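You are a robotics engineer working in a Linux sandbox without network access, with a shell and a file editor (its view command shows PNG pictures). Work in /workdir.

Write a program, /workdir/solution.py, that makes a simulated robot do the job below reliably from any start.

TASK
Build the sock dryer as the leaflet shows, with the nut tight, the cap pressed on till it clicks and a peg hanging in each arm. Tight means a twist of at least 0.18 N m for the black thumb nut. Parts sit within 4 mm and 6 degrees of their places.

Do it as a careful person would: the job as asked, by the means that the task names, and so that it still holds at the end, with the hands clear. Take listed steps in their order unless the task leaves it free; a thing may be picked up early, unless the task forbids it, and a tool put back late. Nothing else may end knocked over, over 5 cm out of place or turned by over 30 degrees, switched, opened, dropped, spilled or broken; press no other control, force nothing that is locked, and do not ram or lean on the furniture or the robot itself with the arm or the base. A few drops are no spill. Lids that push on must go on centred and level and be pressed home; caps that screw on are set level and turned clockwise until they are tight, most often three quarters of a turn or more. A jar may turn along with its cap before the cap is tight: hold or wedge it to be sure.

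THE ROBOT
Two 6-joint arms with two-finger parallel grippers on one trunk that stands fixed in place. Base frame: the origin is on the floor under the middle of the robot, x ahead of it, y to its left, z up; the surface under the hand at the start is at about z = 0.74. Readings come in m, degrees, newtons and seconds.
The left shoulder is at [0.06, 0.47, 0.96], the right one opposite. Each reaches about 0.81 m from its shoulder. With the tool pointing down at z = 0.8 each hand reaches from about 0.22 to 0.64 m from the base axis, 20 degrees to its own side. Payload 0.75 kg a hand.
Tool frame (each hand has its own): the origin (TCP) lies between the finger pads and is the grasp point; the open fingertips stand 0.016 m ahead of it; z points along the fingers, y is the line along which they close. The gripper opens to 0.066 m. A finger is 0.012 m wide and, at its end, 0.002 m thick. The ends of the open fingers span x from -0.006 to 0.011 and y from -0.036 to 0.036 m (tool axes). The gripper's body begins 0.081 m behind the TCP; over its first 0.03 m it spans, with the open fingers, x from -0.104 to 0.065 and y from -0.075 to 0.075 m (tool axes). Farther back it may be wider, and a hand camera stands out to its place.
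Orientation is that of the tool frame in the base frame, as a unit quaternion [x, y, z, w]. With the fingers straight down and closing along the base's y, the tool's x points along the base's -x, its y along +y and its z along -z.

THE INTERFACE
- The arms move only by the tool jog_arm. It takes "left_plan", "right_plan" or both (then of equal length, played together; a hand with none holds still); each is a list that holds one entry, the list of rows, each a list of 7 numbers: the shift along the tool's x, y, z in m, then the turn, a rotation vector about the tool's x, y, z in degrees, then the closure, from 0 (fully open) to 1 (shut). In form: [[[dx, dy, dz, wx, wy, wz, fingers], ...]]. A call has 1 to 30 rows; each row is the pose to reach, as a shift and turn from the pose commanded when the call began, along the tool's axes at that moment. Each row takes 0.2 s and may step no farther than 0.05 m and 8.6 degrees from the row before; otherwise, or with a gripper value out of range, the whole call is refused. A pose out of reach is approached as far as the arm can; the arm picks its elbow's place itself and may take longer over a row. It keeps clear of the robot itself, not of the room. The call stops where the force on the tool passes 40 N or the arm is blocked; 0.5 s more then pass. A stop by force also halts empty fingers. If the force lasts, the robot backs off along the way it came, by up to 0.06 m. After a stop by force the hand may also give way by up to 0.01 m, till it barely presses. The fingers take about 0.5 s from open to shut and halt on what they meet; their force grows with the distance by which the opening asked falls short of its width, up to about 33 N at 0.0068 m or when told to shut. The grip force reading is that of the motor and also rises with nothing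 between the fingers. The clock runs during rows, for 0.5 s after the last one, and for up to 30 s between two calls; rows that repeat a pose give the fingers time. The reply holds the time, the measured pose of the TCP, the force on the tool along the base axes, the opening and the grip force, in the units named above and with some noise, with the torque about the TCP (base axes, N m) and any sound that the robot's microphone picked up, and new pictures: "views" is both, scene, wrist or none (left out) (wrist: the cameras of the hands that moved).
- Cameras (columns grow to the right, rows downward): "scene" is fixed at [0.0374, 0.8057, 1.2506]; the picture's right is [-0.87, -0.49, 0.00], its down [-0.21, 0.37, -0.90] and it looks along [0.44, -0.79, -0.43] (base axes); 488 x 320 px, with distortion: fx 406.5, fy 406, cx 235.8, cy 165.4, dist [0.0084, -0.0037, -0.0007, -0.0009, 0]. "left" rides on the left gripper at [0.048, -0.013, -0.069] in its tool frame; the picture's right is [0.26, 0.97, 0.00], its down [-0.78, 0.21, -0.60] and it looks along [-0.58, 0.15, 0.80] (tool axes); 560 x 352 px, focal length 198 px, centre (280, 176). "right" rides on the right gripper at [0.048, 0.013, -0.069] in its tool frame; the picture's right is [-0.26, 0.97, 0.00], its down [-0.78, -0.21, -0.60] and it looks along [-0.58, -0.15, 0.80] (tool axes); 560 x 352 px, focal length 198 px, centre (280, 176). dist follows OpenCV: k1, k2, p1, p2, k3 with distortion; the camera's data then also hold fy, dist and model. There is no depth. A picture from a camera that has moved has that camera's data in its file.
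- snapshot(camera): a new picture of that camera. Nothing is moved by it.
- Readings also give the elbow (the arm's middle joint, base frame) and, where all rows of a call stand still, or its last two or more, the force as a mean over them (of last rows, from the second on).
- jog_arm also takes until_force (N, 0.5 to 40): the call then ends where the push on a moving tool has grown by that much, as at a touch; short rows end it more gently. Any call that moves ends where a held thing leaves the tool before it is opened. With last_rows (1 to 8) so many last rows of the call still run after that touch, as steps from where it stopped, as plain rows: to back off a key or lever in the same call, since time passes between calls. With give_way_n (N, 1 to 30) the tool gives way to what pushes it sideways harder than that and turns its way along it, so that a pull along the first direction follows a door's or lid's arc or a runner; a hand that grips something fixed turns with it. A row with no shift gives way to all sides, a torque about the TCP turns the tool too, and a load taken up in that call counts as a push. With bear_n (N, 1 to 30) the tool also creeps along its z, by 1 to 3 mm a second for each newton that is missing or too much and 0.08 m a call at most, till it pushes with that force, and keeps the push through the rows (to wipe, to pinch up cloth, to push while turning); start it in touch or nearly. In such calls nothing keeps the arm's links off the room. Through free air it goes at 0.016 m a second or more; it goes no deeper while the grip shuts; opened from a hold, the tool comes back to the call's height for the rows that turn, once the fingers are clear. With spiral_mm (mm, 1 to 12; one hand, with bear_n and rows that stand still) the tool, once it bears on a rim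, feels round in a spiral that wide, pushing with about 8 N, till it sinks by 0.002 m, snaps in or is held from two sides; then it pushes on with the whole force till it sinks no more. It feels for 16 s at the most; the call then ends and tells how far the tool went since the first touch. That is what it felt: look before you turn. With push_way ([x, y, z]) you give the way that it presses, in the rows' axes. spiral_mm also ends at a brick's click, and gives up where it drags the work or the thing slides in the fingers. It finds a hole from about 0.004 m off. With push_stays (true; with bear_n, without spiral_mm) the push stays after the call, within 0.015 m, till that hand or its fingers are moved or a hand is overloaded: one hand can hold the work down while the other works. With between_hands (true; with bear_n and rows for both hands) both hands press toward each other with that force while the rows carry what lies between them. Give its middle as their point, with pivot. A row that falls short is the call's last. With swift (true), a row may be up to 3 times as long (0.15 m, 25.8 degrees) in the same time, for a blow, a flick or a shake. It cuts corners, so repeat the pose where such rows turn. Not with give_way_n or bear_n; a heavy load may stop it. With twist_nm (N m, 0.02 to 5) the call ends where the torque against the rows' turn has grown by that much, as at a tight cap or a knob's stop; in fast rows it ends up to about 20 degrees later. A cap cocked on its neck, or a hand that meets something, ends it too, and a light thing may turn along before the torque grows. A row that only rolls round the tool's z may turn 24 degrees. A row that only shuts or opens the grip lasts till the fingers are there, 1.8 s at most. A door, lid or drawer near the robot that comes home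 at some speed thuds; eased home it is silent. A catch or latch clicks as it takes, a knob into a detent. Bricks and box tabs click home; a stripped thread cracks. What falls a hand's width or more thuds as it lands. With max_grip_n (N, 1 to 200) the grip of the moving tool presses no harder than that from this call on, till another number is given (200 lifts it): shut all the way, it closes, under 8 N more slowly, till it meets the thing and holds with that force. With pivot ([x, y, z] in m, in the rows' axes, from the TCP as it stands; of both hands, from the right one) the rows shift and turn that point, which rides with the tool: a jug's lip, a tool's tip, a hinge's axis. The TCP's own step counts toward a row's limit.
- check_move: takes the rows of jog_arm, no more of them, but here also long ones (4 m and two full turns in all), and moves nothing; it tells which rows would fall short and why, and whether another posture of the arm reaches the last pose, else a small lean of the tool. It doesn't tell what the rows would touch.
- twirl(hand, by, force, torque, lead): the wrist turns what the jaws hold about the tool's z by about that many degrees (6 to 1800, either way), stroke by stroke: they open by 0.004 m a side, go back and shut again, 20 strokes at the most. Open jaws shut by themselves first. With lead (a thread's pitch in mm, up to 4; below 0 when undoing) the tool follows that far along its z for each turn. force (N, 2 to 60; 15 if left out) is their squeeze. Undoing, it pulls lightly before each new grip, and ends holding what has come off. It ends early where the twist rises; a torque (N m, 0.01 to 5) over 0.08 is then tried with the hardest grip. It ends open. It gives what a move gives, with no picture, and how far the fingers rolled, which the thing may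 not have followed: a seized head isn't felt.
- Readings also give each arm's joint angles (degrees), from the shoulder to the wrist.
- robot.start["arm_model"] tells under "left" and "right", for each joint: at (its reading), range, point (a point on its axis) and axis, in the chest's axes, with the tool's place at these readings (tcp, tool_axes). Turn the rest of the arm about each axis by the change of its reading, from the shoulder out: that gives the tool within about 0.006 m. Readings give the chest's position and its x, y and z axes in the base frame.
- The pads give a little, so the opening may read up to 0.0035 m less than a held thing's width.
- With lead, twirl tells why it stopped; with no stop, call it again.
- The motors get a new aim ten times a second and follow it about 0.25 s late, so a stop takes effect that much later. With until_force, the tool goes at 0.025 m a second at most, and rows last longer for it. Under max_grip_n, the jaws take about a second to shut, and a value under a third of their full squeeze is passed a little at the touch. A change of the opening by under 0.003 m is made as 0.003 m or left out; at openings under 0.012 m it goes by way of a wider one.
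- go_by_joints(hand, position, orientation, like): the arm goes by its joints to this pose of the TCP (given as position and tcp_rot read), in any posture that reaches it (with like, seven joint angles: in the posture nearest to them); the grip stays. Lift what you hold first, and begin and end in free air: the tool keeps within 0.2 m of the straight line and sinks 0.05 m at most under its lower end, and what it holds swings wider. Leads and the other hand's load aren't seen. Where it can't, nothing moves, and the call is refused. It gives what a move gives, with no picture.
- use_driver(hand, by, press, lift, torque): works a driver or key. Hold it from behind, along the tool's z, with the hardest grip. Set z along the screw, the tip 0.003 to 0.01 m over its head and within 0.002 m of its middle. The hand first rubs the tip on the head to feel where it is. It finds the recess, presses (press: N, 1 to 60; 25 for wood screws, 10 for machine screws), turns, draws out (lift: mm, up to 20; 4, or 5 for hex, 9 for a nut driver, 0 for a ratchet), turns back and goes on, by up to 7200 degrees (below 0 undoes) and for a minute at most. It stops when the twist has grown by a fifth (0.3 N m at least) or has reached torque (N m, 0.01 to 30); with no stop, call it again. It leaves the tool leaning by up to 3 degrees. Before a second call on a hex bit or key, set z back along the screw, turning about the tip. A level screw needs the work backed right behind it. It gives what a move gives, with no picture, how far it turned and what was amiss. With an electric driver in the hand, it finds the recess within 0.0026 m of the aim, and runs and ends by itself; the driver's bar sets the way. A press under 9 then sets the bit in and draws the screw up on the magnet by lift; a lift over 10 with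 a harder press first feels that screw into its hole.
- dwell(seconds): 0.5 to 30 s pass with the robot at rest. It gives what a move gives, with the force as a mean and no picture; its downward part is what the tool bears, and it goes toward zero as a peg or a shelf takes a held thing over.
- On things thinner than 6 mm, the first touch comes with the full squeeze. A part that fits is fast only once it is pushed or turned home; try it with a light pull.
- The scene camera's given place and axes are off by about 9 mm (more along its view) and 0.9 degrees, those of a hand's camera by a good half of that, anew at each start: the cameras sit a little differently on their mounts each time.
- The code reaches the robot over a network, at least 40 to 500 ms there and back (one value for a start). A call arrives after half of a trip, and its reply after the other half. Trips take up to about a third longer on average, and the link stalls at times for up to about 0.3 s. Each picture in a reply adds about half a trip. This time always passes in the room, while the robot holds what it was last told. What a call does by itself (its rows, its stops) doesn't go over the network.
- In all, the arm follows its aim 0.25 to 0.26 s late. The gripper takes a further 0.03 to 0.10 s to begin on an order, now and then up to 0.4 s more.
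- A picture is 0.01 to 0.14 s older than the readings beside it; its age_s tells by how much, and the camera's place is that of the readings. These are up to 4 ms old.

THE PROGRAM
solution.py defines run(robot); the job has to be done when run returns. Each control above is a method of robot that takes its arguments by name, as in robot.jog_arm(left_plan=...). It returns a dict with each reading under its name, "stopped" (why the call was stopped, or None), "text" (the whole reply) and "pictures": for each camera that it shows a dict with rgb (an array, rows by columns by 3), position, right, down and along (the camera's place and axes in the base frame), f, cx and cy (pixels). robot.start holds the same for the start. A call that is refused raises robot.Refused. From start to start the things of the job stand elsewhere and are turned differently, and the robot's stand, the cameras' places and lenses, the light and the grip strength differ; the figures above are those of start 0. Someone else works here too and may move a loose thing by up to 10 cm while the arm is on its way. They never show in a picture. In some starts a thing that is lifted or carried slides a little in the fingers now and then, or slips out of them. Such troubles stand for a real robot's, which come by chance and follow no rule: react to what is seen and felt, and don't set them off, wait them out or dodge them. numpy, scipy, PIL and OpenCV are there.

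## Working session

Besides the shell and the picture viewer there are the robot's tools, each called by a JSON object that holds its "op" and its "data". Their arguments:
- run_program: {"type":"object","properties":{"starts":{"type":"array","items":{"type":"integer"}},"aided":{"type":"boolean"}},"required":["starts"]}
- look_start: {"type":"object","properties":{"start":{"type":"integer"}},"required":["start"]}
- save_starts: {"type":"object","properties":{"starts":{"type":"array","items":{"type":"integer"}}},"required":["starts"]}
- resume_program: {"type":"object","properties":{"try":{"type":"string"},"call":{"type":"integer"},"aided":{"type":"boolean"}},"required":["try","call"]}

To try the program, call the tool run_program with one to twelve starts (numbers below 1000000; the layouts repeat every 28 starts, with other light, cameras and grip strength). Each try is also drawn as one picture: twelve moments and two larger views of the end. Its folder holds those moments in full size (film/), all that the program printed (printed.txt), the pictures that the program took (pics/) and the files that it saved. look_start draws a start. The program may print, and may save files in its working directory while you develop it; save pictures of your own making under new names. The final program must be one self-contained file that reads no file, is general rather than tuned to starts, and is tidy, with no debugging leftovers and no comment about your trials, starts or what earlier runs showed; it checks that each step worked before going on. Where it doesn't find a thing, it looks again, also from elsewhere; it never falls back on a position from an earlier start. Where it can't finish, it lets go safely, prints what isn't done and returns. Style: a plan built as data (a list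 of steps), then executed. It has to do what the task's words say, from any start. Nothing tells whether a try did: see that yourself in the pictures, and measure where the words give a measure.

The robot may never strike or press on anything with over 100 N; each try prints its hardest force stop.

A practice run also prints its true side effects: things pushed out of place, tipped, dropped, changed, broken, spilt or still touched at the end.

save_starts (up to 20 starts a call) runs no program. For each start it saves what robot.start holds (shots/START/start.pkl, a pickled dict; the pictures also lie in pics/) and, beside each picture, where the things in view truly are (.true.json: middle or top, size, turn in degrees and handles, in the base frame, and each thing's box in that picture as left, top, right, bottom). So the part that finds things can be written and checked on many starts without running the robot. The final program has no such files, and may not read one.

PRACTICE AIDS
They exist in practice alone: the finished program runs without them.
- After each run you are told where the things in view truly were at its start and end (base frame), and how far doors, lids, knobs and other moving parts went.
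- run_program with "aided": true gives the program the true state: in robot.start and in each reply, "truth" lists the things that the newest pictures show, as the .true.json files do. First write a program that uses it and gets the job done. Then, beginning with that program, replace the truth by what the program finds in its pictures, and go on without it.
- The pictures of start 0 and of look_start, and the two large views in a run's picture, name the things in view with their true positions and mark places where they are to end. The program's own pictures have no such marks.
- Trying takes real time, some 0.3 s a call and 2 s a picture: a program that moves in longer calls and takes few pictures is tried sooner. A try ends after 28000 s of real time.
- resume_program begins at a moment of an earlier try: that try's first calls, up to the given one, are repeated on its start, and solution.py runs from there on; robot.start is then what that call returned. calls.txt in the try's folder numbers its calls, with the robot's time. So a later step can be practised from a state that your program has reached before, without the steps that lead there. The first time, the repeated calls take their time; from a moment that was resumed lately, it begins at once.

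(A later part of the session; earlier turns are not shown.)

```bash
cd /workdir; cat src/e_vision.py src/f_search.py
```

```text
# ---------------------------------------------------------------- pictures

CAMERA_PLAY = np.r_[np.full(3, 0.001), np.full(3, 0.25 * DEG)]


def hidden(points, eye, things, margin):
    """Which points the things, grown by the margin, hide from the eye."""
    solids, balls = np.concatenate([t.solids() for t in things]), np.concatenate([t.balls() for t in things])
    rays, centres = points - eye, balls[:, :3] - eye
    reach = unit(rays) @ centres.T
    i, j = np.nonzero((norm(centres) ** 2 - reach ** 2 < (balls[:, 3] + 0.003) ** 2) & (reach - balls[:, 3] < norm(rays)[:, None]))
    at_eye = (solids[..., :3] @ eye + solids[..., 3] - margin)[j]
    rise = (solids[j, :, :3] @ rays[i, :, None])[..., 0]
    crossing = -at_eye / np.where(abs(rise) < 1e-9, 1e-9, rise)
    cut = np.where(rise <= -1e-9, crossing, 0).max(1) < np.where(rise > -1e-9, crossing, 1).min(1)
    return np.bincount(i[cut], minlength=len(points)) > 0


def surround(image):
    """The median around each pixel."""
    small = np.clip(image[2::4, 2::4], 0, 255).astype(np.uint8)
    return cv2.resize(cv2.medianBlur(small, 17).astype(np.float32), image.shape[::-1])


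class Picture(Body):
    """A hand camera's picture, with its pose as best known."""

    def __init__(self, arm, data):
        self.arm, self.q, self.width = arm, arm.q, arm.width
        self.other_q, self.other_width = arm.other.q, arm.other.width
        self.f, self.centre = data['f'], np.array([data['cx'], data['cy']]) - 0.5
        self.size = np.array(data['rgb'].shape[1::-1])
        self.tones = cv2.GaussianBlur(data['rgb'].astype(np.float32), (0, 0), 0.6)
        self.maps = {}
        self.reset()

    def reset(self):
        """Puts the camera and the grippers where the arms' readings say."""
        self.local = self.home = self.arm.camera(self.q)
        self.fingers = [finger.ride(self) for finger in hand_at(self.arm.tool(self.q), self.width)[1:]]
        self.other_hand = hand_at(self.arm.other.tool(self.other_q), self.other_width)

    def project(self, points, T=None):
        X = carry(inv(self.T if T is None else T), points)
        return X[..., :2] / np.maximum(X[..., 2:], 1e-3) * self.f + self.centre, X[..., 2]

    def rays(self, pixels):
        return np.c_[(pixels - self.centre) / self.f, np.ones(len(pixels))] @ self.T[:3, :3].T

    def shows(self, points, things=()):
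        """Which points lie in the picture with nothing in front of them."""
        uv, depth = self.project(points)
        seen = (depth > 0.02) & (uv > 3).all(1) & (uv < self.size - 4).all(1)
        for blinds, margin in ((self.fingers, 0.0012), (self.other_hand, 0.002), (things, -4e-4)):
            if blinds and seen.any():
                seen[seen] = ~hidden(points[seen], self.place, blinds, margin)
        return seen

    def outline(self, thing, things):
        """The thing's edge samples in view, some pixels apart (in its own frame)."""
        E, view = thing.shape.edges, carry(inv(thing.T), self.place[None]) - thing.shape.edges[:, :3]
        first, second = (view * E[:, 6:9]).sum(1) > 0, (view * E[:, 9:12]).sum(1) > 0
        E = E[np.where(E[:, 12] > 0, first != second, first | second)]
        uv, across = self.across(E, thing.T)
        cells = np.c_[uv / 3, np.arctan2(*across.T) % np.pi].astype(int) @ [4, 8192, 1]
        E = E[np.unique(cells, return_index=True)[1]]
        return E[self.shows(carry(thing.T, E[:, :3]), things)]

    def across(self, E, T):
        """Pixels of edge samples, and the direction across each edge."""
        uv = self.project(carry(T, E[:, :3]))[0]
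        way = self.project(carry(T, E[:, :3] + 1e-4 * E[:, 3:6]))[0] - uv
        return uv, unit(way[:, ::-1] * [-1, 1] + 1e-12)

    def edge_offsets(self, uv, across, width):
        """How far across each sample the nearest clear edge lies, and how clear it is."""
        steps = np.arange(-int(5 * width) - 3, int(5 * width) + 4) / 2
        line = uv[:, None] + steps[:, None] * across[:, None]
        tones = sum(cv2.remap(self.tones, (line + k * across[:, None, ::-1] * [-1, 1]).astype(np.float32), None, cv2.INTER_CUBIC,
                              borderMode=cv2.BORDER_REPLICATE) for k in (-1, 0, 1)) / 3
        slope = norm(tones[:, 2:] - tones[:, :-2])
        before, peak, after, steps = slope[:, :-2], slope[:, 1:-1], slope[:, 2:], steps[2:-2]
        strength = ((peak >= after) & (peak > before)) * 8 * peak / np.sqrt(abs(tones[:, 2:-2].mean(-1)) + 10)
        merit = np.minimum(strength, 30) * np.exp(-steps ** 2 / (2 * width ** 2))
        best = np.arange(len(uv)), merit.argmax(1)
        fine = 0.25 * (before - after)[best] / np.minimum((before - 2 * peak + after)[best], -1e-6)
        return steps[best[1]] + np.clip(fine, -0.25, 0.25), ramp(strength[best], 4, 16)

    def wood_offsets(self, uv, across, width):
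        """The same for the step from wood to anything else, which can be told from far off."""
        steps, span = np.arange(-int(3 * width) - 14, int(3 * width) + 15), min(int(width) + 2, 14)
        wood = np.cumsum(self.lookup(self.wood(), uv[:, None] + steps[:, None] * across[:, None]), 1)
        step, steps = (2 * wood[:, span:-span] - wood[:, 2 * span:] - wood[:, :-2 * span]) / (2 * span), steps[span:-span] + 0.5
        best = np.argmax(np.where(step > 0.6, step + 0.3 * np.exp(-steps ** 2 / (2 * width ** 2)), 0), 1)
        return steps[best], ramp(step[np.arange(len(uv)), best], 0.6, 0.9)

    def clear(self, things=()):
        """1 where the picture shows what lies on the table, 0 where a gripper or one of the things stands before it."""
        rays = self.rays(np.c_[tuple(grid(*[np.arange(1.5, n, 4) for n in self.size[::-1]]))][:, ::-1])
        ends = self.place + rays * np.minimum((self.place[2] - 0.79) / np.maximum(-rays[:, 2], 1e-3), 1)[:, None]
        clear = self.shows(ends, things).reshape(-1, self.size[0] // 4).astype(np.uint8)
        return cv2.resize(cv2.erode(clear, None, borderValue=0).astype(np.float32), self.size)

    def wood(self):
        """1 where wood shows, -1 where something else does, 0 behind the grippers."""
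        if 'board' not in self.maps:
            self.maps['board'] = (2 * self.colour('wood') - 1) * self.clear()
        return self.maps['board']

    def colour(self, name):
        """How much each pixel looks like a colour."""
        if name not in self.maps:
            r, g, b = np.moveaxis(self.tones * (1 + 0.8 * (self.tones / 255) ** 5), -1, 0)
            total = r + g + b + 30
            warm, green = (r - b) / total, (2 * g - r - b) / total
            light, wood = total / (6 * surround(total / 6) + 3), ramp(surround(warm * 500 + 100), 130, 150)
            grey = ramp(warm, 0.12, 0.06) * ramp(abs(green), 0.07, 0.04)
            self.maps.update(wood=ramp(warm, 0.06, 0.13), teal=ramp(green - warm, 0.06, 0.14), pink=ramp(green, -0.06, -0.12),
                             yellow=ramp(green, 0.04, 0.07) * ramp(warm, 0.03, 0.07),
                             white=grey * np.maximum(ramp(light, 1.03, 1.15), 0.8 * wood * ramp(light, 0.45, 0.65)),
                             black=ramp(warm, 0.16, 0.08) * ramp(abs(green), 0.1, 0.06) * ramp(light - 0.3 * wood, 0.9, 0.65))
        return self.maps[name]

    def lookup(self, image, uv):
        flat = np.clip(uv + 0.5, 0, self.size - 1).astype(np.int32) @ np.array([1, self.size[0]], np.int32)
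        return image.ravel()[flat]


def spread(thing, frame, millimetres, degrees):
    """How far a thing may be off along and about the axes of a frame, as shifts and turns in its own."""
    T = inv(thing.T) @ frame
    R = T[:3, :3]
    return np.block([[R, np.cross(T[:3, 3], R.T).T], [0 * R, R]]) * np.r_[np.array(millimetres) / 1000, np.array(degrees) * DEG]


def fit(pictures, things, free=None, widths=(2.5, 1.5, 1, 1), play=CAMERA_PLAY, seek=Picture.edge_offsets, blinds=()):
    """Moves the cameras (by their play, if any) and the free things (by their spreads) till the things' edges meet the pictures'.

    Gives for each thing how many of its edge samples found an edge, and how many are in view."""
    spreads = {**(free or {}), **{picture: play for picture in pictures if play is not None}}
    slots = {body: np.arange(6 * i, 6 * i + 6) for i, body in enumerate(spreads)}
    homes = inv(np.array([body.local if body.home is None else body.home for body in spreads]))
    stiffness = block_diag(*[inv(S @ S.T) if S.ndim == 2 else np.diag(S ** -2.0) for S in spreads.values()])
    outlines = [[(thing, E) for thing in things for E in [picture.outline(thing, [*things, *blinds])] if len(E)] for picture in pictures]
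    for width in widths:
        H, pull = stiffness.copy(), -stiffness @ six(homes @ np.array([body.local for body in spreads])).ravel()
        found = {thing: np.zeros(2) for thing in things}
        for picture, parts in zip(pictures, outlines):
            picture.firmness = np.zeros((6, 6))
            for thing, E in parts:
                uv, across = picture.across(E, thing.T)
                offset, clear = seek(picture, uv, across, width)
                X = carry(inv(picture.T) @ thing.T, E[:, :3])
                depth = np.maximum(X[:, 2], 0.02)
                slope = np.c_[across, -(across * X[:, :2]).sum(1) / depth] * (picture.f / depth)[:, None]
                blur = (0.5 * width) ** 2 + (2e-4 * picture.f / depth) ** 2
                weight = clear / blur / (1 + offset ** 2 / (4 * blur)) ** 2
                found[thing] += ((abs(offset) < 1.5 * np.sqrt(blur)) & (clear > 0.2)).sum(), len(E)
                signs = {body: (body in thing.chain()) - (body is picture) for body in (picture, *thing.chain()) if body in spreads}
                if signs:
                    frames = [inv(body.T) @ picture.T for body in signs]
                    J = np.hstack([sign * np.c_[slope @ T[:3, :3].T, np.cross(carry(T, X), slope @ T[:3, :3].T)]
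                                   for sign, T in zip(signs.values(), frames)])
                    index = np.concatenate([slots[body] for body in signs])
                    H[np.ix_(index, index)] += J.T * weight @ J
                    pull[index] += J.T @ (weight * offset)
                    if list(signs) == [picture]:
                        picture.firmness += J.T * weight @ J
        for body, step in zip(spreads, np.linalg.solve(H, pull).reshape(-1, 6)):
            body.local = body.local @ pose(step)
    return found


def rate(*counts):
    """How well some things fit, from 0 to 1."""
    hits, samples = np.sum(counts, 0)
    return hits / (samples + 10)


def calibrate(pictures):
    """Lets the arms learn from pictures whose poses were fitted."""
    for picture in pictures:
        weight = picture.firmness @ inv(np.eye(6) + (0.5 * CAMERA_PLAY[:, None]) ** 2 * picture.firmness)
        picture.arm.sightings.append((picture.q, picture.T, weight))
    for arm in {picture.arm for picture in pictures}:
        arm.learn()


def over_board(x, y):
    """How far inside the board's edge a place lies."""
    x0, x1, y0, y1 = BOARD_SPAN
    return np.minimum(np.minimum(x - x0, x1 - x), np.minimum(y - y0, y1 - y))


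def find_board(pictures):
    """The rough pose of the board; from then on it defines the frame that the arms are calibrated in."""
    x, y = grid(np.arange(-0.225, 0.2, 0.015), np.arange(-0.51, 0.52, 0.015))
    inside = np.minimum(over_board(x, y), np.hypot(x, y) - BASE_RADIUS)
    marks, signs = np.c_[x, y, 0 * x + BOARD], np.sign(inside) * (abs(inside) < 0.06)
    x, y, yaw = grid(np.arange(0.3, 0.7, 0.02), np.arange(-0.26, 0.2, 0.02), np.arange(-16, 17, 4) * DEG)
    layouts, match = at(x, y) @ turn(2, yaw), 0
    for picture in pictures:
        uv, depth = picture.project(marks[signs != 0], inv(layouts) @ picture.T)
        match = match + (picture.lookup(picture.wood(), uv) * (depth > 0)) @ signs[signs != 0]
    return layouts[np.argmax(match)]


def align(pictures, layout, reach):
    """Learns the arms' errors afresh from where the pictures show the board; they may be some pixels (reach) off."""
    rim, fixed = [Thing('rim', layout)], [Thing('board', layout), Thing('mast', layout)]
    rounds = [(rim, Picture.wood_offsets, width) for width in (40, 30, 20, 15, 10, 7, 5, 4, 3, 2) if width <= reach]
    for things, seek, width in rounds + [(fixed, Picture.edge_offsets, width) for width in (2, 2, 1.5, 1)]:
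        for picture in pictures:
            picture.reset()
            picture.arm.sightings.clear()
            fit([picture], things, widths=[width] * 2, play=4 * width * CAMERA_PLAY, seek=seek)
        calibrate(pictures)


# ---------------------------------------------------------------- finding parts

VOXEL = 0.002
RANDOM = np.random.default_rng(0)
LOOSE = np.r_[np.full(3, 0.003), np.full(3, 8 * DEG)]
# How parts may lie, as turns about their own x and y, and which poses look nearly alike.
LIES = dict(arm=[(0, 0), (0, 10), (180, 0), (90, 0), (-90, 0)], sleeve=[(0, 0), (90, 0)], peg=[(0, 0), (100, 0), (180, 0)])
TWINS = dict(arm=at(z=0.0096) @ turn(0, np.array([90, 180, 270]) * DEG) @ at(z=-0.0096), hub=turn(2, np.array([15, 30, 45]) * DEG))


def ground(points):
    """The height of table, board, rails or base under points given in the board's frame."""
    x, y = points[..., 0], points[..., 1]
    rails = (abs(abs(x - 0.0421) - 0.026) < 0.004) & (abs(y - 0.29) < 0.135)
    return np.where(rails, 0.7696, np.where(np.hypot(x, y) < BASE_RADIUS, BASE_TOP, np.where(over_board(x, y) > 0, BOARD, TABLE)))


class Volume:
    """How much each place over a stretch of the table has a colour in all the pictures that show it."""

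    def __init__(self, pictures, colour, layout, low, high):
        self.layout, self.low, self.count = layout, low, ((high - low) / VOXEL).astype(int)
        total, weight = np.zeros((2, *self.count[::-1]), np.float32)
        x, y = np.meshgrid(*[low[k] + VOXEL * np.arange(self.count[k]) for k in (0, 1)])
        for picture in pictures:
            camera = inv(layout) @ picture.T
            K = np.array([[picture.f, 0, picture.centre[0]], [0, picture.f, picture.centre[1]], [0, 0, 1]]) @ inv(camera)[:3]
            near = 0.04 / ((x - camera[0, 3]) ** 2 + (y - camera[1, 3]) ** 2 + (BOARD - camera[2, 3]) ** 2)
            near = (near * (K[2, 0] * x + K[2, 1] * y + K[2, 2] * BOARD + K[2, 3] > 0.03)).astype(np.float32)
            layers = np.dstack([picture.colour(colour) * picture.view, picture.view])
            for k in range(self.count[2]):
                plane = np.c_[K[:, :2] * VOXEL, K @ [*low[:2], low[2] + k * VOXEL, 1]]
                seen = cv2.warpPerspective(layers, plane, self.count[:2], flags=cv2.WARP_INVERSE_MAP | cv2.INTER_LINEAR)
                total[k] += seen[..., 0] * near
                weight[k] += seen[..., 1] * near
        self.values = (total / (weight + 0.25)).T.copy()

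    def cells(self, points):
        return tuple(np.moveaxis(np.clip((points - self.low) / VOXEL + 0.5, 0, self.count - 1).astype(np.int32), -1, 0))

    def erase(self, thing, fading=0.8):
        for shift in np.array(grid(*[[-0.002, 0, 0.002]] * 3)).T:
            self.values[self.cells(carry(inv(self.layout), thing.points()) + shift)] *= fading

    def guesses(self, kind, count):
        """Poses at which a part rests on the ground, lies within the colour and has none around it."""
        shape = SHAPES[kind]
        share = 1 + 3 * abs(shape.skin[:, 5]) * (kind == 'sleeve')
        skin = RANDOM.choice(shape.skin, min(80, len(share)), replace=False, p=share / share.sum())
        core, halo = skin[:, :3] - 0.001 * skin[:, 3:], skin[:, :3] + 0.006 * skin[:, 3:]
        halo = halo[depth_in(shape.solids, halo).max(1) < -0.004]
        feet = np.r_[RANDOM.permutation(shape.corners)[:40], skin[:30, :3]]

        def gap(T):
            points = carry(T, feet)
            return (points[..., 2] - ground(points)).min(-1)

        def merit(T):
            lit = 0.15 + np.maximum(T[..., 2, :3] @ skin[:, 3:].T, 0)
            return np.average(self.values[self.cells(carry(T, core))], -1, lit) - 0.7 * self.values[self.cells(carry(T, halo))].mean(-1)

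        salient = np.maximum(self.values - 0.8 * uniform_filter(self.values, (45, 45, 1)), 0)[..., 4:] ** 3
        spots = np.unravel_index(np.searchsorted(np.cumsum(salient, dtype=float), RANDOM.random(12000) * salient.sum(dtype=float)), salient.shape)
        lies = RANDOM.choice(LIES.get(kind, [(0, 0)]), 12000) * DEG
        T = turn(2, RANDOM.uniform(0, 2 * np.pi, 12000)) @ turn(0, lies[:, 0]) @ turn(1, lies[:, 1])
        T[:, :3, 3] = self.low + VOXEL * np.transpose(spots) - (T[:, :3, :3] @ RANDOM.choice(core, 12000)[..., None])[..., 0]
        T[:, 2, 3] -= gap(T)
        marks = core[:6] if kind == 'arm' else np.zeros((1, 3))
        for keep, size in zip((300, 300, 200, 200, 100, 100, 60, 60, 60, 60), np.geomspace(1, 0.25, 10)):
            T = T[distinct(T, merit(T), marks, keep, 0.006)]
            steps = RANDOM.normal(size=(len(T), 16, 6)) * LOOSE * size * (np.arange(16) > 0)[:, None]
            steps[..., 3:5] *= RANDOM.random((len(T), 16, 1)) < 0.5
            T = T[:, None] @ pose(steps)
            T = T[np.arange(len(T)), (merit(T) - 15 * np.maximum(abs(gap(T)) - 0.002, 0)).argmax(1)]
        T = T[distinct(T, merit(T), marks, count, 0.012)]
        return self.layout @ T[merit(T) > max(0.08, 0.4 * merit(T).max())]


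def distinct(poses, merits, marks, count, gap):
    """The best poses that differ by a gap at the marks."""
    order = np.argsort(-merits)[:3000]
    places, kept = carry(poses[order], marks), []
    while len(order) and len(kept) < count:
        kept.append(order[0])
        others = norm(places - places[0]).mean(1) > gap
        order, places = order[others], places[others]
    return kept


def best_views(pictures, thing, count):
    """The pictures that show a thing largest."""
    points = carry(thing.T, thing.shape.corners[::3])
    size = [(picture.lookup(picture.view, uv) * (depth > 0)).mean() / norm(picture.place - thing.place)
            for picture in pictures for uv, depth in [picture.project(points)]]
    return [pictures[i] for i in np.argsort(size)[::-1][:count] if size[i] > 1]


def likeness(thing, pictures, blinds):
    """The share of a thing's upper faces that shows in its colour."""
    skin, found = thing.skin(), []
    for picture in pictures:
        facing = (skin[:, 5] > 0.5) & ((skin[:, 3:] * unit(picture.place - skin[:, :3])).sum(1) > 0.2)
        points = skin[facing, :3][picture.shows(skin[facing, :3], [thing, *blinds])]
        found += list(picture.lookup(picture.colour(thing.shape.colour), picture.project(points)[0]))
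    return np.sum(found) / (len(found) + 3)


def refine(thing, pictures, blinds, rounds=((3, 2, 1.5), (1.5, 1, 1))):
    """Fits a thing's edges to the pictures and rates how well it is seen."""
    for widths in rounds:
        found = fit(pictures, [thing], {thing: widths[0] * LOOSE}, widths, None, blinds=blinds)
    thing.rating = rate(found[thing]) * ramp(likeness(thing, pictures, blinds), -0.2, 0.7)
    return thing


def best_twin(thing, pictures, blinds):
    while thing.rating > 0.45:
        best = max((refine(Thing(thing.kind, thing.T @ twin), pictures, blinds) for twin in TWINS.get(thing.kind, [EYE])), key=lambda twin: twin.rating)
        if best.rating < thing.rating + 0.015:
            break
        thing = best
    return thing


def pin(part, pictures, things, play, starts, enough=0.8):
    """Fits a part, with the things that ride on it, from one starting pose after another till it fits well; keeps the best fit."""
    group, fits = [part] + [thing for thing in things if part in thing.chain()[1:]], []
    for start in starts:
        part.local = part.home = start
        for widths in ((4, 3, 2), (1.5, 1.5, 1)):
            found = fit(pictures, group, {part: play}, widths, None, blinds=[thing for thing in things if thing not in group])
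        fits.append((rate(*found.values()), part.local, start))
        if fits[-1][0] > enough:
            break
    part.rating, part.local, part.home = max(fits, key=lambda fit: fit[0])


def search(kind, pictures, volume, known, count):
    """Up to so many parts of a kind that the pictures show besides the known things."""
    found, patience = [], 3
    while len(found) < count and patience:
        rated, patience = [], patience - 1
        for T in volume.guesses(kind, 3 + 2 * (count - len(found))):
            views = best_views(pictures, Thing(kind, T), 5)
            rated.append(best_twin(refine(Thing(kind, T), views, known + found), views, known + found))
        for thing in sorted(rated, key=lambda thing: -thing.rating):
            overlap = max((depth_in(other.solids(), thing.points()).max(1) > -0.002).mean() for other in known + found if other.kind != 'board')
            if thing.rating > 0.74 and overlap < 0.25 and len(found) < count:
                found.append(thing)
                volume.erase(thing)
                patience = 3
            elif thing.rating < 0.5:
                volume.erase(thing, 0.98)
    return found
```

```bash
cd /workdir; cat src/g_plan.py
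```

```text
# ---------------------------------------------------------------- planning

ROUND = turn(2, np.arange(0, 360, 10) * DEG)
EITHER_WAY = np.r_[ROUND, ROUND @ turn(0, np.pi)]
SYMMETRY = dict(dish=ROUND, sleeve=EITHER_WAY, hub=ROUND[::6], arm=ROUND[:1], disc=EITHER_WAY, nut=ROUND, cap=ROUND, peg=ROUND[::18])
HANDOVER_COST, PICK_LIFT = 3, 0.06
ALOFT = at(z=2)
Pick = namedtuple('Pick', 'part arm q aim grasp width')


def tool_at(place, heading, tilt, roll):
    """The tool with its pads at a place, tilted from straight down towards a heading (degrees)."""
    return place @ turn(2, heading * DEG) @ turn(1, -tilt * DEG) @ DOWN @ turn(2, roll * DEG) @ at(*-PAD)


def opening(width):
    return min(width + 0.016, OPEN)


def release_opening(width):
    return min(width + 0.009, OPEN)


def backed(tool, distance=0.05):
    """The tool drawn back from a grasp, along its fingers and a little upwards."""
    return tool @ at(*distance * unit(np.array([0.3 * tool[2, 0], 0, -1])))


@cache
def grasps(kind):
    """The ways to hold a part: the tool's pose in the part's frame, the width held, and a cost."""
    def family(width, cost, xs, zs, headings, tilts, frame=EYE):
        x, z, heading, tilt, roll = grid(xs, zs, headings, tilts, [0, 180])
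        return tool_at(at(x, 0, z) @ frame, heading, tilt, roll), np.full(len(x), width), cost(x, z, abs(tilt)) + 0 * x

    upper, every = np.arange(0, 91, 10), np.arange(0, 181, 10)
    if kind == 'arm':
        sets = [family(0.0092, lambda x, z, tilt: 12 * (x + 0.04) + tilt / 150, [-0.04, -0.02, 0, 0.015], [0.01], [0], np.arange(-165, 181, 15)),
                family(0.0264, lambda x, z, tilt: 2, [RING], [0.011], [*range(45, 136, 15), 180, *range(225, 316, 15)], np.arange(15, 76, 15)),
                *[family(0.0129, lambda x, z, tilt: 10 * (x + 0.04) + tilt / 150, [-0.025, -0.005, 0.015], [0.0096], [0], np.arange(-60, 61, 15),
                         turn(0, side * DEG)) for side in (90, -90)]]
    elif kind == 'peg':
        sets = [family(0.022, lambda x, z, tilt: tilt / 200, [0], [0.024], np.arange(0, 180, 30), np.arange(0, 106, 15)),
                family(0.0072, lambda x, z, tilt: 0.5, [0], [0.009, 0.004], [0], np.arange(60, 136, 15))]
    else:
        width, middle, heights, headings, tilts = dict(
            dish=(0.0254, 0.008, [0.008, 0.014], [0], every), sleeve=(0.026, 0, [-0.01, 0, 0.008, 0.014], [0], upper),
            hub=(0.058, 0, [0, 0.006], [0, 15, 30, 45], every), disc=(0.0542, 0, [0.0015, 0.003, 0.0045], [0], upper),
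            nut=(0.0312, 0.003, [0.003, 0.005], [0], every), cap=(0.017, -0.002, [-0.002, 0.001], [0], every))[kind]
        sets = [family(width, lambda x, z, tilt: abs(z - middle) / np.ptp(SHAPES[kind].corners[:, 2]) * 2 + tilt / 200, [0], heights, headings, tilts)]
    tools, widths, costs = map(np.concatenate, zip(*sets))
    part = Space(EYE, [Thing(kind, ALOFT).points()])
    clear = [part.hand_gap(ALOFT @ tool, width + 0.006) > 0.001 and part.hand_gap(ALOFT @ tool @ at(z=-0.015), opening(width)) > 0.002
             for tool, width in zip(tools, widths)]
    return tools[clear], widths[clear], costs[clear]


def cheapest(bounds, price, patience=10 ** 6):
    """The cheapest choice, given what each costs at least and a function that gives a choice's cost and result."""
    best = np.inf, None
    for index in zip(*np.unravel_index(np.argsort(bounds, axis=None)[:patience], np.shape(bounds))):
        if not bounds[index] < best[0] - 0.1:
            break
        best = min(best, price(*index), key=lambda choice: choice[0])
    return best


def ease(arm, tools):
    """The better posture for each tool pose, and how awkward it is."""
    q = np.nan_to_num(arm.postures(tools))
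    margin = (np.minimum(q - LOW, HIGH - q) * [1, 4, 1, 1, 1, 1]).min(-1)
    cost = (2 * ramp(q[..., 2], 55 * DEG, 22 * DEG) ** 2 + 2 * ramp(abs(q[..., 4]), 28 * DEG, 8 * DEG) + ramp(margin, 25 * DEG, 5 * DEG)
            + 0.1 * abs(q[..., 3]) + 0.03 * abs(q[..., 5]))
    over_table = (tools[..., 2, :3] @ PALM.corners.T).min(-1) + tools[..., 2, 3] > TABLE
    cost = np.where((margin > 5 * DEG) & (q[..., 2] > 22 * DEG) & (abs(q[..., 4]) > 8 * DEG) & over_table, cost, np.inf)
    return np.where((cost[0] <= cost[1])[..., None], q[0], q[1]), cost.min(0)


class Space:
    """Obstacles as points over the table."""

    def __init__(self, layout, points):
        self.layout, self.to_board, self.points = layout, inv(layout), np.concatenate(points).astype(np.float32)
        self.tall = self.points[self.points[:, 2] > 0.8][::3]

    def plus(self, *points):
        return Space(self.layout, [self.points, *points])

    def hand_gap(self, tool, width, load=None):
        """How far a hand, and a part that rides on it, stay from the obstacles. The fingertips may graze the table."""
        local = carry(inv(tool).astype(np.float32), self.points)
        local = local[(abs(local - np.float32([-0.01, 0, -0.07])) < np.float32([0.14, 0.14, 0.2])).all(1)]
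        gaps = [PALM.distance(local) - 0.003, FINGER.distance(np.c_[local[:, 0], abs(local[:, 1]) - width / 2, local[:, 2]])]
        tips = FINGER.corners + [0, width / 2, -0.003]
        corners = [tips, tips * [1, -1, 1], PALM.corners * 1.03]
        if load:
            gaps.append(load.shape.distance(carry(inv(load.local), local)))
            corners.append(carry(load.local, load.shape.corners))
        corners = carry(self.to_board @ tool, np.concatenate(corners))
        return min(*gaps, (corners[:, 2] - np.where(over_board(*corners.T[:2]) > -0.004, BOARD, TABLE)).min())

    def gap(self, arm, path, width, load=None, enough=0.0):
        """The least gap of hand and forearm along a path; ends early under enough."""
        least = ROOM
        for _, fore, tool in zip(*arm.frames(np.atleast_2d(path))):
            local = carry(inv(fore), self.tall)
            local[:, 0] -= np.clip(local[:, 0], 0, FOREARM)
            least = min(least, self.hand_gap(tool, width, load), norm(local).min(initial=1) - 0.05)
            if least < enough:
                break
        return least

    def stroke(self, arm, q, tools, width):
        """What it costs to take the tool from a posture through some poses (inf: it can't be done)."""
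        line = [arm.tool(q)]
        if self.hand_gap(line[0], width) < 0.001:
            return np.inf
        for T in tools:
            line += list(blend(line[-1], T, int(apart(line[-1], T)[0] / 0.015) + 1))
        costs = ease(arm, np.array(line))[1]
        if costs.max() == np.inf or (path := arm.trace(line, q)) is None:
            return np.inf
        gap = self.gap(arm, path, width, enough=0.001)
        return costs.max() - costs[0] + 1.5 * ramp(gap, 0.007, 0.001) ** 2 if gap >= 0.001 else np.inf

    def route(self, arm, goal):
        """Postures that lead the arm to a goal, clear of everything and with its load over the table."""
        ends = [min(self.gap(arm, q, arm.width, arm.held, -1) - 0.002, 0.02) for q in (arm.q, goal)]
        front = min(max(0.2, self.layout[0, 3] - 0.2 if arm.held else 0), arm.place[0], arm.tool(goal)[0, 3]) - 0.01

        @cache
        def free(a, b):
            path = arm.between([stops[a], stops[b]], 0.015)
            tools = arm.tool(path)
            near = [ends[k] + 0.25 * np.maximum(apart(tools, arm.tool(stops[k]))[0] - 0.03, 0) for k in (0, 1)]
            needs = np.minimum(np.minimum(*near), 0.02)
            return tools[:, 0, 3].min() > front and all(self.gap(arm, path[i], arm.width, arm.held) >= needs[i] for i in RANDOM.permutation(len(path)))

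        stops = [arm.q, goal] + [q - [0, lift, 0, 0, 0, 0] for q in (arm.q, goal) for lift in (8 * DEG, 20 * DEG)]
        stops += [path[-1] for q in (arm.q, goal) if (path := arm.trace(blend(arm.tool(q), backed(arm.tool(q), 0.08), 5), q)) is not None]
        for spread in np.linspace(0.1, 0.7, 80):
            q = arm.q + (goal - arm.q) * RANDOM.random() + RANDOM.normal(size=6) * spread * [0.6, 0.5, 0.7, 1, 1, 1] - [0, 0.2, 0, 0, 0, 0]
            q = np.clip(q, LOW + [0.1, 0.1, 0.4, 0.1, 0.1, 0.1], HIGH - 0.1)
            if arm.tool(q)[0, 3] > front and self.gap(arm, q, arm.width, arm.held) > 0.02:
                stops.append(q)
        lengths = norm((np.array(stops)[:, None] - stops) * [1, 1, 1, 0.4, 0.4, 0.2]) + 0.1
        while True:
            before, way = dijkstra(lengths, indices=0, return_predecessors=True)[1], [1]
            while way[-1] > 0:
                way.append(before[way[-1]])
            if way[-1] < 0:
                raise Setback(f'no free way for the {arm.side} arm')
            blocked = next((pair for pair in zip(way, way[1:]) if not free(*sorted(pair))), None)
            if not blocked:
                return [stops[i] for i in way[-2::-1]]
            lengths[blocked] = lengths[blocked[::-1]] = np.inf


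class Reach:
    """For each grasp (rows), the best of some tool poses (columns) for an arm to come to, open at and rise from."""

    def __init__(self, space, arm, tools, extra_costs, widths, openings, lift):
        self.space, self.arm, self.tools, self.widths, self.openings, self.lift = space, arm, tools, widths, openings, lift
        self.q, costs = ease(arm, tools)
        self.costs = costs + extra_costs
        self.bounds = self.costs.min(1)
        self.best = cache(lambda k: cheapest(self.costs[k], lambda s: self.price(k, s)))

    def price(self, k, s):
        q, tool = self.q[k, s], self.tools[k, s]
        cost = self.costs[k, s] + self.space.stroke(self.arm, q, [backed(tool)], self.openings[k])
        if cost < np.inf:
            cost += self.space.stroke(self.arm, q, [at(z=self.lift) @ tool], self.widths[k] + 0.008)
        return cost, s


def hand_points(tool, width):
    return np.concatenate([thing.points()[::2 if thing.kind == 'palm' else 1] for thing in hand_at(tool, width)])


def passing_cost(first, first_width, second, second_width):
    """How well two hands get along on one part (inf: they would touch)."""
    gap = ROOM
    for a, a_width, b, b_width in ((first, first_width, second, second_width), (second, second_width, first, first_width)):
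        if gap > 0.003:
            space = Space(EYE, [hand_points(ALOFT @ a, a_width)])
            gap = min(gap, *[space.hand_gap(ALOFT @ b @ at(z=-back), width) for back, width in ((0, b_width), (0, opening(b_width)), (0.025, opening(b_width)))])
    return HANDOVER_COST + 1.5 * ramp(gap, 0.012, 0.003) + ramp(first[:3, 2] @ second[:3, 2], 0, 0.8) if gap > 0.003 else np.inf


class Chooser:
    """Chooses the hands and grasps that bring a part to its seat, which it enters from some height (lift) above."""

    def __init__(self, space, arms, kind, seat, lift):
        self.space, self.arms, self.kind, self.lift = space, arms, kind, lift
        self.tools, self.widths, self.costs = grasps(kind)
        self.turns = SYMMETRY[kind][::max(1, len(SYMMETRY[kind]) // 12)]
        # A peg may face any way, and be let go a little above its seat.
        variants = np.concatenate([at(z=z) @ ROUND[::2] for z in (0, 0.006, 0.014, 0.02)]) if kind == 'peg' else SYMMETRY[kind]
        self.goals, self.goal_costs = seat @ variants, 40 * variants[:, 2, 3]
        self.ends = cache(lambda arm: self.reach_goals(arm, self.tools, self.widths))

    def reach_goals(self, arm, tools, widths):
        return Reach(self.space, arm, self.goals @ tools[:, None], self.goal_costs, widths, [*map(release_opening, widths)], self.lift)

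    def reach_part(self, arm, part):
        """A part that lies flat may be taken askew: it turns as the fingers shut."""
        lies = self.kind == 'arm' or abs(part.T[2, 2]) < 0.9
        skews = np.array([0, -15, 15, -30, 30] if lies else [0])
        index, skew = grid(np.arange(len(SYMMETRY[self.kind]))[::3 if lies and self.kind != 'peg' else 1], skews)
        holds = SYMMETRY[self.kind][index] @ self.tools[:, None]
        tools = about((part.T @ holds @ [*PAD, 1])[..., :3], turn(2, skew * DEG)) @ part.T @ holds
        return holds, Reach(self.space, arm, tools, abs(skew) / 12, self.widths, [*map(opening, self.widths)], PICK_LIFT)

    def end(self, arm, k):
        return self.ends(arm).best(k)[0] + self.costs[k]

    @cache
    def least_end(self, arm):
        return cheapest(self.ends(arm).bounds + self.costs, lambda k: (self.end(arm, k), k))[0]

    def onward(self, arm, grasp, width, passes):
        """Cost and choice of the other hand's grasp, for a part to be passed on once or twice."""
        tools = self.turns[None] @ self.tools[:, None]
        facing = HANDOVER_COST + ramp(tools[..., :3, 2] @ grasp[:3, 2], 0, 0.8)
        facing[norm(tools[..., :3, 3] - 0.02 * tools[..., :3, 2] - grasp[:3, 3] + 0.02 * grasp[:3, 2]) < 0.03] = np.inf
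        if passes == 1:
            rest, bounds = lambda k, s: self.end(arm.other, k), self.ends(arm.other).bounds + self.costs
        else:
            rest = lambda k, s: self.onward(arm.other, tools[k, s], self.widths[k], 1)[0] + self.costs[k] / 2
            bounds = self.costs / 2 + HANDOVER_COST + self.least_end(arm) + 0.5

        def price(k, s):
            if passes == 1 and rest(k, s) == np.inf:
                return np.inf, None
            cost = passing_cost(grasp, width, tools[k, s], self.widths[k])
            return cost + (rest(k, s) if cost < np.inf else 0), (tools[k, s], self.widths[k])
        return cheapest(facing + bounds[:, None], price, 12 if passes == 2 else 10 ** 6)

    def from_table(self, parts):
        """The best pick among some parts, or None."""
        starts = [(part, arm, *self.reach_part(arm, part)) for part in parts for arm in self.arms]
        bounds = [[reach.bounds + rest for rest in (self.ends(arm).bounds + self.costs, self.costs / 2 + HANDOVER_COST + self.least_end(arm.other) + 0.5,
                                                    self.costs / 2 + 2 * HANDOVER_COST + self.least_end(arm) + 1)] for _, arm, _, reach in starts]

        def price(i, passes, k):
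            part, arm, holds, reach = starts[i]
            cost, s = reach.best(k)
            if cost == np.inf:
                return cost, None
            cost += self.onward(arm, self.tools[k], self.widths[k], passes)[0] + self.costs[k] / 2 if passes else self.end(arm, k)
            return cost, Pick(part, arm, reach.q[k, s], inv(part.T) @ reach.tools[k, s], holds[k, s], self.widths[k])
        return cheapest(np.array(bounds), price)[1]

    def from_hand(self, arm):
        """What to do with a held part: no passes with posture and goal, or some with the next grasp and width; or None."""
        def price(passes):
            if passes:
                cost, choice = self.onward(arm, inv(arm.held.local), arm.grip, passes)
                return cost, (passes, choice)
            reach = self.reach_goals(arm, inv(arm.held.local)[None], [arm.grip])
            cost, s = reach.best(0)
            return cost, (0, (reach.q[0, s], self.goals[s]))
        return cheapest(np.arange(3) * (HANDOVER_COST + 1.0), price)[1]


def meeting(space, giver, grasp, width):
    """Postures at which one hand offers its part and the other takes it with a grasp, low over the table and with the cameras looking down."""
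    count, taker = 8000, giver.other
    poses = space.layout @ at(*RANDOM.uniform([-0.19, -0.25, 0.84], [0, 0.3, 1.1], (count, 3)).T)
    poses[:, :3, :3] = Rotation.random(count, random_state=RANDOM).as_matrix()
    tools = poses @ inv(giver.held.local), poses @ grasp
    (first, first_cost), (second, second_cost) = ease(giver, tools[0]), ease(taker, tools[1])
    costs = first_cost + second_cost + 4 * poses[:, 2, 3] + (tools[0] @ giver.mount)[:, 2, 2] / 2 + (tools[1] @ taker.mount)[:, 2, 2]

    def price(i):
        cost = costs[i]
        for arm, q, wide in ((giver, first[i], giver.grip), (taker, second[i], width)):
            if min(space.gap(arm, q, OPEN, arm.held), arm.tool(q)[0, 3] - 0.2) < 0.022:
                return np.inf, None
            cost += space.stroke(arm, q, [arm.tool(q) @ at(z=-0.06)], OPEN)
        forearms = [carry(arm.frames(q)[1], np.linspace([0, 0, 0], [FOREARM, 0, 0], 8)) for arm, q in ((giver, first[i]), (taker, second[i]))]
        return cost if norm(forearms[0][:, None] - forearms[1]).min() > 0.16 else np.inf, (first[i], second[i])
    return cheapest(costs, price)[1]


def spare_place(space, arm):
    """A posture at which the hand holds its part just over a free bit of the board, upright if it can; or None."""
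    count = 8000
    x, y, heading, tilt, roll = RANDOM.uniform([-0.15, -0.38, 0, 0, 0], [0.08, 0.38, 360, 55, 360], (count, 5)).T
    tools = tool_at(space.layout @ at(x, y), heading, tilt, roll)
    load = carry(arm.held.local, arm.held.shape.corners)
    tips = FINGER.corners + [0, opening(arm.grip) / 2, 0]
    lowest = [(tools[:, 2, :3] @ points.T).min(1) for points in (load, tips, tips * [1, -1, 1], PALM.corners)]
    tools[:, 2, 3] = BOARD + 0.005 - np.min(lowest, 0)
    q, costs = ease(arm, tools)
    costs += 100 * (lowest[0] - np.min(lowest, 0)) - 3 * (tools @ arm.held.local)[:, 2, 2]

    def price(i):
        room = norm(space.points[:, :2] - (tools[i] @ arm.held.local)[:2, 3]).min() - norm(arm.held.shape.corners).max()
        if room < 0.02:
            return np.inf, None
        return costs[i] + ramp(room, 0.06, 0.02) + space.stroke(arm, q[i], [at(z=0.05) @ tools[i]], opening(arm.grip)), q[i]
    return cheapest(costs, price)[1]


def viewpoint(space, arm, spot, blinds, distance, elevation, unlike=()):
    """A posture from which the arm's camera sees a spot well, from another side than the given places; or None."""
    count = 6000
    heading, rise = RANDOM.uniform(0, 2 * np.pi, count), elevation * DEG + RANDOM.normal(size=count) * 12 * DEG
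    away = distance * RANDOM.uniform(0.95, 1.6, count) ** 2
    aim = turn(2, RANDOM.uniform(0, 2 * np.pi, count)) @ turn(1, RANDOM.uniform(-25, 25, count) * DEG) @ turn(0, RANDOM.uniform(-29, -20, count) * DEG)
    cameras = at(*spot) @ turn(2, heading) @ turn(1, -rise - np.pi / 2) @ at(z=-away) @ aim
    q, cost = ease(arm, cameras @ inv(arm.mount))
    cost = 0.5 * cost + 1.5 * away / distance + abs(rise - elevation * DEG) * 1.5 + 0.1 * abs(q - arm.q).sum(1) + 0.5 * cameras[:, 2, 2]
    for place in unlike:
        cost += 2 * (unit(cameras[:, :3, 3] - spot) @ unit(place - spot)) ** 2

    def price(i):
        if arm.tool(q[i])[0, 3] < 0.2 or space.gap(arm, q[i], OPEN) < 0.02:
            return np.inf, None
        return cost[i] + 4 * hidden(spot + ring(0.008, 0.002, 8), cameras[i, :3, 3], blinds, 0).mean(), q[i]
    return cheapest(cost, price, 1500)[1]


def swings(space, arm, nut):
    """Cost and choice (headings, tilt, roll) of a clockwise swing of the hand round the nut."""
    start, span, tilt, roll = grid(np.arange(0, 360, 10), [110, 90, 70, 50, 30], np.arange(20, 91, 10), [0, 180])
    headings = start[:, None] - span[:, None] * np.linspace(0, 1, 9)
    tools = tool_at(at(*nut), headings, tilt[:, None], roll[:, None])
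    q, costs = ease(arm, tools)
    costs = costs.max(1) + 150 / span + tilt / 50

    def price(i):
        path = arm.trace(tools[i], q[i, 0])
        if path is None or space.gap(arm, path, 0.046) < 0.003:
            return np.inf, None
        return costs[i] + space.stroke(arm, q[i, 0], [backed(tools[i, 0])], 0.046), (path, headings[i], tilt[i], roll[i])
    return cheapest(costs, price)


def bracing(space, arm, stand):
    """Cost and posture for pressing the shut fingers on the rim of the stand's base."""
    side, heading, tilt, roll = grid(np.arange(0, 360, 15), np.arange(0, 360, 15), np.arange(20, 66, 5), [0, 180])
    tools = tool_at(stand @ turn(2, side * DEG) @ at(0.061, 0, BASE_TOP + 0.014), heading - side, tilt, roll)
    tools[:, :3, 3] -= 0.005 * tools[:, :3, 2]
    q, costs = ease(arm, tools)
    costs += tilt / 40
    return cheapest(costs, lambda i: (costs[i] + space.stroke(arm, q[i], [backed(tools[i])], 0.004), q[i]))
```

```bash
cd /workdir; cat src/h_work.py src/j_plan.py
```

```text
# ---------------------------------------------------------------- the workplace

COUNTS = dict(dish=1, hub=1, disc=1, arm=6, sleeve=2, nut=1, cap=1, peg=6)
HOME = (0.30, 0.35, 1.06, 0, 0, 0)
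# Poses to look from, for the left hand: place, heading, tilt and roll. The right hand mirrors them.
OVERVIEWS = [(0.33, 0.27, 1.06, 0, 0, 0), (0.40, 0.16, 1.06, -40, 10, 0), (0.42, 0.36, 1.06, -80, 25, 0),
             (0.50, 0.25, 1.06, -20, 20, -150), (0.42, 0.2, 1.06, 60, 10, 0)]
# Places on and round the board to look at from near by.
PATCHES = [(-0.13, 0.22), (-0.13, 0.42), (0.02, 0.45), (0.03, 0.3), (0.15, 0.35), (0.15, 0.2), (0.02, 0.17), (-0.05, 0.33),
           (-0.12, -0.12), (-0.13, -0.35), (0.0, -0.38), (0.13, -0.38), (0.13, -0.2), (0.0, -0.18)]
OUTSKIRTS = [(-0.15, 0.05), (0.13, 0.05), (0.22, 0.25), (0.2, 0.48), (0.0, 0.55), (-0.17, 0.52),
             (-0.17, -0.5), (0.0, -0.52), (0.15, -0.48), (0.12, -0.06), (-0.15, -0.05)]
STAND_PLAY = np.array([0.0015, 0.0015, 1e-4, 1e-3, 1e-3, 1.5 * DEG])
# How loosely parts sit: the point where they bear, millimetres and degrees.
SLACK = dict(hub=(EYE, (0.3, 0.3, 0.7), (0.5, 0.5, 2)), arm=(at(TENON, 0, -0.003), (0.4, 0.4, 0.7), (3, 2, 2)), peg=(at(z=0.018), (1, 1, 1), (3, 3, 20)))


def keep_outs():
    """Walls before the leaflet and before the things at the table's end, in the board's frame."""
    y, z = grid(np.arange(-0.6, -0.03, 0.012), np.arange(0, 0.26, 0.012))
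    x, h = grid(np.arange(-0.22, 0.5, 0.012), np.arange(0, 0.16, 0.012))
    return np.r_[np.c_[0.16 + 0.25 * z + 0.2 * np.maximum(y + 0.15, 0), y, TABLE + z], np.c_[x, 0.62 + 0.2 * h, TABLE + h]]


def resting_play(part):
    return spread(part, at(*part.place), (3, 3, 0.7), (1.2, 1.2, 5))


def gripped_play(arm):
    return spread(arm.held, arm.T @ at(*PAD), (2.5, 0.8, 2.5), (1.5, 5, 1.5))


def seated_play(part):
    bearing, millimetres, degrees = SLACK.get(part.kind, (EYE, (0.3, 0.3, 0.8), (0.7, 0.7, 1)))
    return spread(part, part.T @ bearing, millimetres, degrees)


class Workplace:
    """What is known of the table, and the means to look at it and to get about."""

    def __init__(self, robot):
        self.robot = robot
        self.arms = left, right = Arm(robot, 'left'), Arm(robot, 'right')
        left.other, right.other = right, left
        self.layout = self.board = self.stand = self.vanished = None
        self.loose, self.placed = [], {}

    def things(self):
        return [self.board, self.stand, *self.placed.values(), *self.loose]

    def missing(self, kind):
        return COUNTS[kind] - sum(thing.kind == kind for thing in self.things() + [arm.held for arm in self.arms if arm.held])

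    def space(self, arm=None):
        """The obstacles; for an arm that moves now, the other arm is one too."""
        points = [thing.points() for thing in self.things()] + [carry(self.layout, keep_outs())]
        return Space(self.layout, points + ([arm.other.points(arm.other.q)] if arm else []))

    def travel(self, arm, q):
        if q is None:
            raise Setback(f'the {arm.side} arm has no place to go')
        way = self.space(arm).route(arm, q) if self.stand else [q]
        arm.drift, arm.way_out = EYE, None
        arm.go(way)

    def travel_near(self, arm, q, tool):
        """Goes to a tool pose from which a straight way leads to a posture."""
        self.travel(arm, arm.line(q, [tool])[-1])

    def posture(self, arm, x, y, z, heading, tilt, roll):
        q, cost = ease(arm, tool_at(at(x, y * arm.way, z), heading * arm.way, tilt, roll * arm.way))
        return q if cost < np.inf else None

    def park(self, arm):
        home = self.posture(arm, *HOME)
        if abs(arm.q - home).max() > 8 * DEG:
            self.travel(arm, home)

    def open_up(self, arm):
        """Opens an empty hand as wide as there is room for, to clear its camera's view."""
        if not arm.held and arm.width < OPEN - 0.003 and self.space(arm).hand_gap(arm.T, OPEN) > 0.004:
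            arm.fingers(OPEN)

    def snap(self, *arms):
        arms[0].call('dwell', seconds=0.5)
        return [Picture(arm, self.robot.snapshot(camera=arm.side)['pictures'][arm.side]) for arm in arms]

    def view(self, arm, spot, distance, elevation, unlike=(), obstacles=()):
        """Moves a hand to where its camera sees a spot. Tells whether there is such a place."""
        blinds = self.things() + hand_at(arm.other.T, arm.other.width) + [arm.other.held] * bool(arm.other.held)
        q = viewpoint(self.space(arm).plus(*obstacles), arm, spot, blinds, distance, elevation, unlike)
        if q is not None:
            self.travel(arm, q)
            self.open_up(arm)
        return q is not None

    def tour(self, spots):
        """Pictures of places on the board, each from another side than the one before."""
        pictures = []
        for spot in carry(self.layout, np.array([(x, y, 0.77) for x, y in spots])):
            arm = self.arms[int(spot[1] < self.layout[1, 3])]
            self.park(arm.other)
            if self.view(arm, spot, 0.19, 70, [picture.place for picture in pictures[-1:]]):
                pictures += self.snap(arm)
        return pictures

    def sight(self, pictures, part=None, play=None, starts=None):
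        """Fits new pictures to the known things and the dryer to the pictures; then a part, from some starting poses."""
        holding = [picture for picture in pictures if picture.arm.held]
        for picture in holding:
            picture.arm.held.ride(picture)
        self.stand.home = self.stand.local
        marks = [thing for thing in self.things() if thing is not part]
        free = {self.stand: STAND_PLAY} | {thing: seated_play(thing) for thing in self.placed.values() if thing is not part}
        found = fit(pictures, marks, free, (4, 3, 2, 1.5, 1), 2 * CAMERA_PLAY, blinds=[part] * bool(part))
        dryer = [found[thing] for thing in free]
        if rate(*dryer) < 0.45 and np.sum(dryer, 0)[1] > 100:
            self.find_stand(pictures)
            fit(pictures, marks, free, (2, 1.5, 1), 2 * CAMERA_PLAY, blinds=[part] * bool(part))
        if part:
            strays = RANDOM.normal(size=(12, 6)) @ play.T * np.linspace(0, 3, 12)[:, None]
            pin(part, pictures, marks, play, part.local @ pose(strays) if starts is None else starts)
            marks, free[part] = [*marks, part], play
        for thing, counts in fit(pictures, marks, free, (1.5, 1, 1)).items():
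            thing.rating = rate(counts)
        calibrate(pictures)
        for picture in pictures:
            if abs(picture.arm.q - picture.q).max() < 0.5 * DEG:
                picture.arm.drift = picture.T @ inv(picture.arm.camera(picture.q)) @ picture.arm.drift
        for picture in holding:
            picture.arm.held.ride(picture.arm)

    def find_stand(self, pictures):
        """Looks for the stand round its last known pose; it is taken to have moved only if it fits much better there."""
        before = self.stand.home
        for thing in [*pictures, *self.placed.values()]:
            thing.local = thing.home
        pin(self.stand, pictures, self.things(), 2 * STAND_PLAY, [before])
        rating, strays = self.stand.rating, RANDOM.normal(size=(80, 6)) * [1, 1, 0, 0, 0, 15] * np.linspace(0.003, 0.015, 80)[:, None]
        pin(self.stand, pictures, self.things(), 2 * STAND_PLAY, before @ pose(strays), 0.65)
        self.stand.local = self.stand.home = self.stand.local if self.stand.rating > rating + 0.15 else before

    def survey(self):
        """Finds the board, calibrates both arms on it and finds the parts."""
        pictures, self.stand = [], None
        for arm in self.arms:
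            arm.go([arm.q - [0, 2 * max(0.01, 1.06 - arm.place[2]), 0, 0, 0, 0]])
        for arm in self.arms:
            self.park(arm.other)
            for view in OVERVIEWS:
                if (q := self.posture(arm, *view)) is not None:
                    self.travel(arm, q)
                    pictures += self.snap(arm)
        self.layout = find_board(pictures)
        align(pictures, self.layout, 40)
        self.board, self.stand = Thing('board', self.layout), Thing('mast', self.layout)
        self.loose = [Thing('peg', self.layout @ at(0.0755, -0.175 - 0.047 * k, 0.789) @ turn(2, np.pi / 2)) for k in range(6)]
        pictures += self.tour(PATCHES)
        align(pictures, self.layout, 7)
        for _ in range(2):
            self.gather(pictures, COUNTS)
            fit(pictures, self.things(), {thing: LOOSE for thing in self.loose}, (1.5, 1, 1), 2 * CAMERA_PLAY)
            for picture in pictures:
                picture.arm.sightings.clear()
                fit([picture], self.things(), widths=(1, 1), play=3 * CAMERA_PLAY)
            calibrate(pictures)

    def gather(self, pictures, kinds):
        """Searches the pictures for the parts that are missing."""
        for picture in pictures:
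            picture.view = picture.clear(self.things())
        volume = cache(lambda colour: Volume(pictures, colour, self.layout, np.array([-0.25, -0.55, TABLE - 0.002]), np.array([0.32, 0.6, 0.81])))
        for kind in filter(self.missing, kinds):
            for thing in self.things()[1:]:
                volume(SHAPES[kind].colour).erase(thing)
            self.loose += search(kind, pictures, volume(SHAPES[kind].colour), self.things(), self.missing(kind))

    def look_for(self, kind):
        """Looks for missing parts: round the place where one vanished, then, if none is at hand, all over."""
        tours, pictures = [PATCHES, OUTSKIRTS], []
        if self.vanished:
            tours.insert(0, carry(inv(self.layout), self.vanished.place + ring(0.05, 0, 4))[:, :2])
        for spots in tours:
            if spots is tours[0] and self.vanished or not any(part.kind == kind for part in self.loose):
                new = self.tour(spots)
                for picture in new:
                    self.sight([picture])
                pictures += new
                self.gather(pictures, [kind])
        self.vanished = None


# ---------------------------------------------------------------- the job

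# A seat is a pose on the part that an earlier step (base) has placed, or on the stand. The part slides into it by a depth,
# and the last bit (snap) only under a firm push.
Step = namedtuple('Step', 'name action kind base seat depth snap', defaults=(None, None, None, 0, 0))
ARM_ANGLES = (30, 330, 90, 270, 150, 210)


def on_mast(name, kind, height, yaw=0, snap=0):
    return Step(name, Builder.install, kind, None, at(z=height) @ turn(2, yaw * DEG), MAST_TOP - height - nose(kind)[2], snap)


PLAN = [
    Step('find the parts', lambda builder, step: builder.survey()),
    on_mast('dish', 'dish', 0.790),
    on_mast('lower sleeve', 'sleeve', 0.832),
    on_mast('upper sleeve', 'sleeve', 0.874),
    on_mast('hub', 'hub', 0.9067, yaw=30),
    *[Step(f'arm {k + 1}', Builder.install, 'arm', 'hub', turn(2, (angle - 30) * DEG) @ at(SOCKET - TENON, 0, 0.0086), 0.0176)
      for k, angle in enumerate(ARM_ANGLES)],
    on_mast('disc', 'disc', 0.9362),
    on_mast('nut', 'nut', 0.957),
    Step('tighten the nut', Builder.tighten, 'nut', 'nut'),
    on_mast('cap', 'cap', 0.968, snap=0.005),
    *[Step(f'peg {k + 1}', Builder.install, 'peg', f'arm {k + 1}', at(RING, 0, -0.002), 0.048) for k in range(6)],
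]


def attempt(builder, step, tries=8):
    """Carries out a step, beginning again after each setback. Tells whether it was done."""
    for _ in range(tries):
        try:
            builder.recover()
            step.action(builder, step)
            return True
        except Setback as setback:
            print(f'{step.name}: {setback}')
    return False


def clear_hands(builder, step):
    for arm in builder.arms:
        if arm.held:
            builder.set_down(arm)
    for arm in builder.arms:
        builder.park(arm)


def run(robot):
    builder = Builder(robot)
    for index, step in enumerate(PLAN):
        if not attempt(builder, step):
            print('Not done:', ', '.join(step.name for step in PLAN[index:]))
            break
    else:
        print('The sock dryer is built.')
    if not attempt(builder, Step('clear the hands', clear_hands)):
        print('Not done: clear the hands')
```

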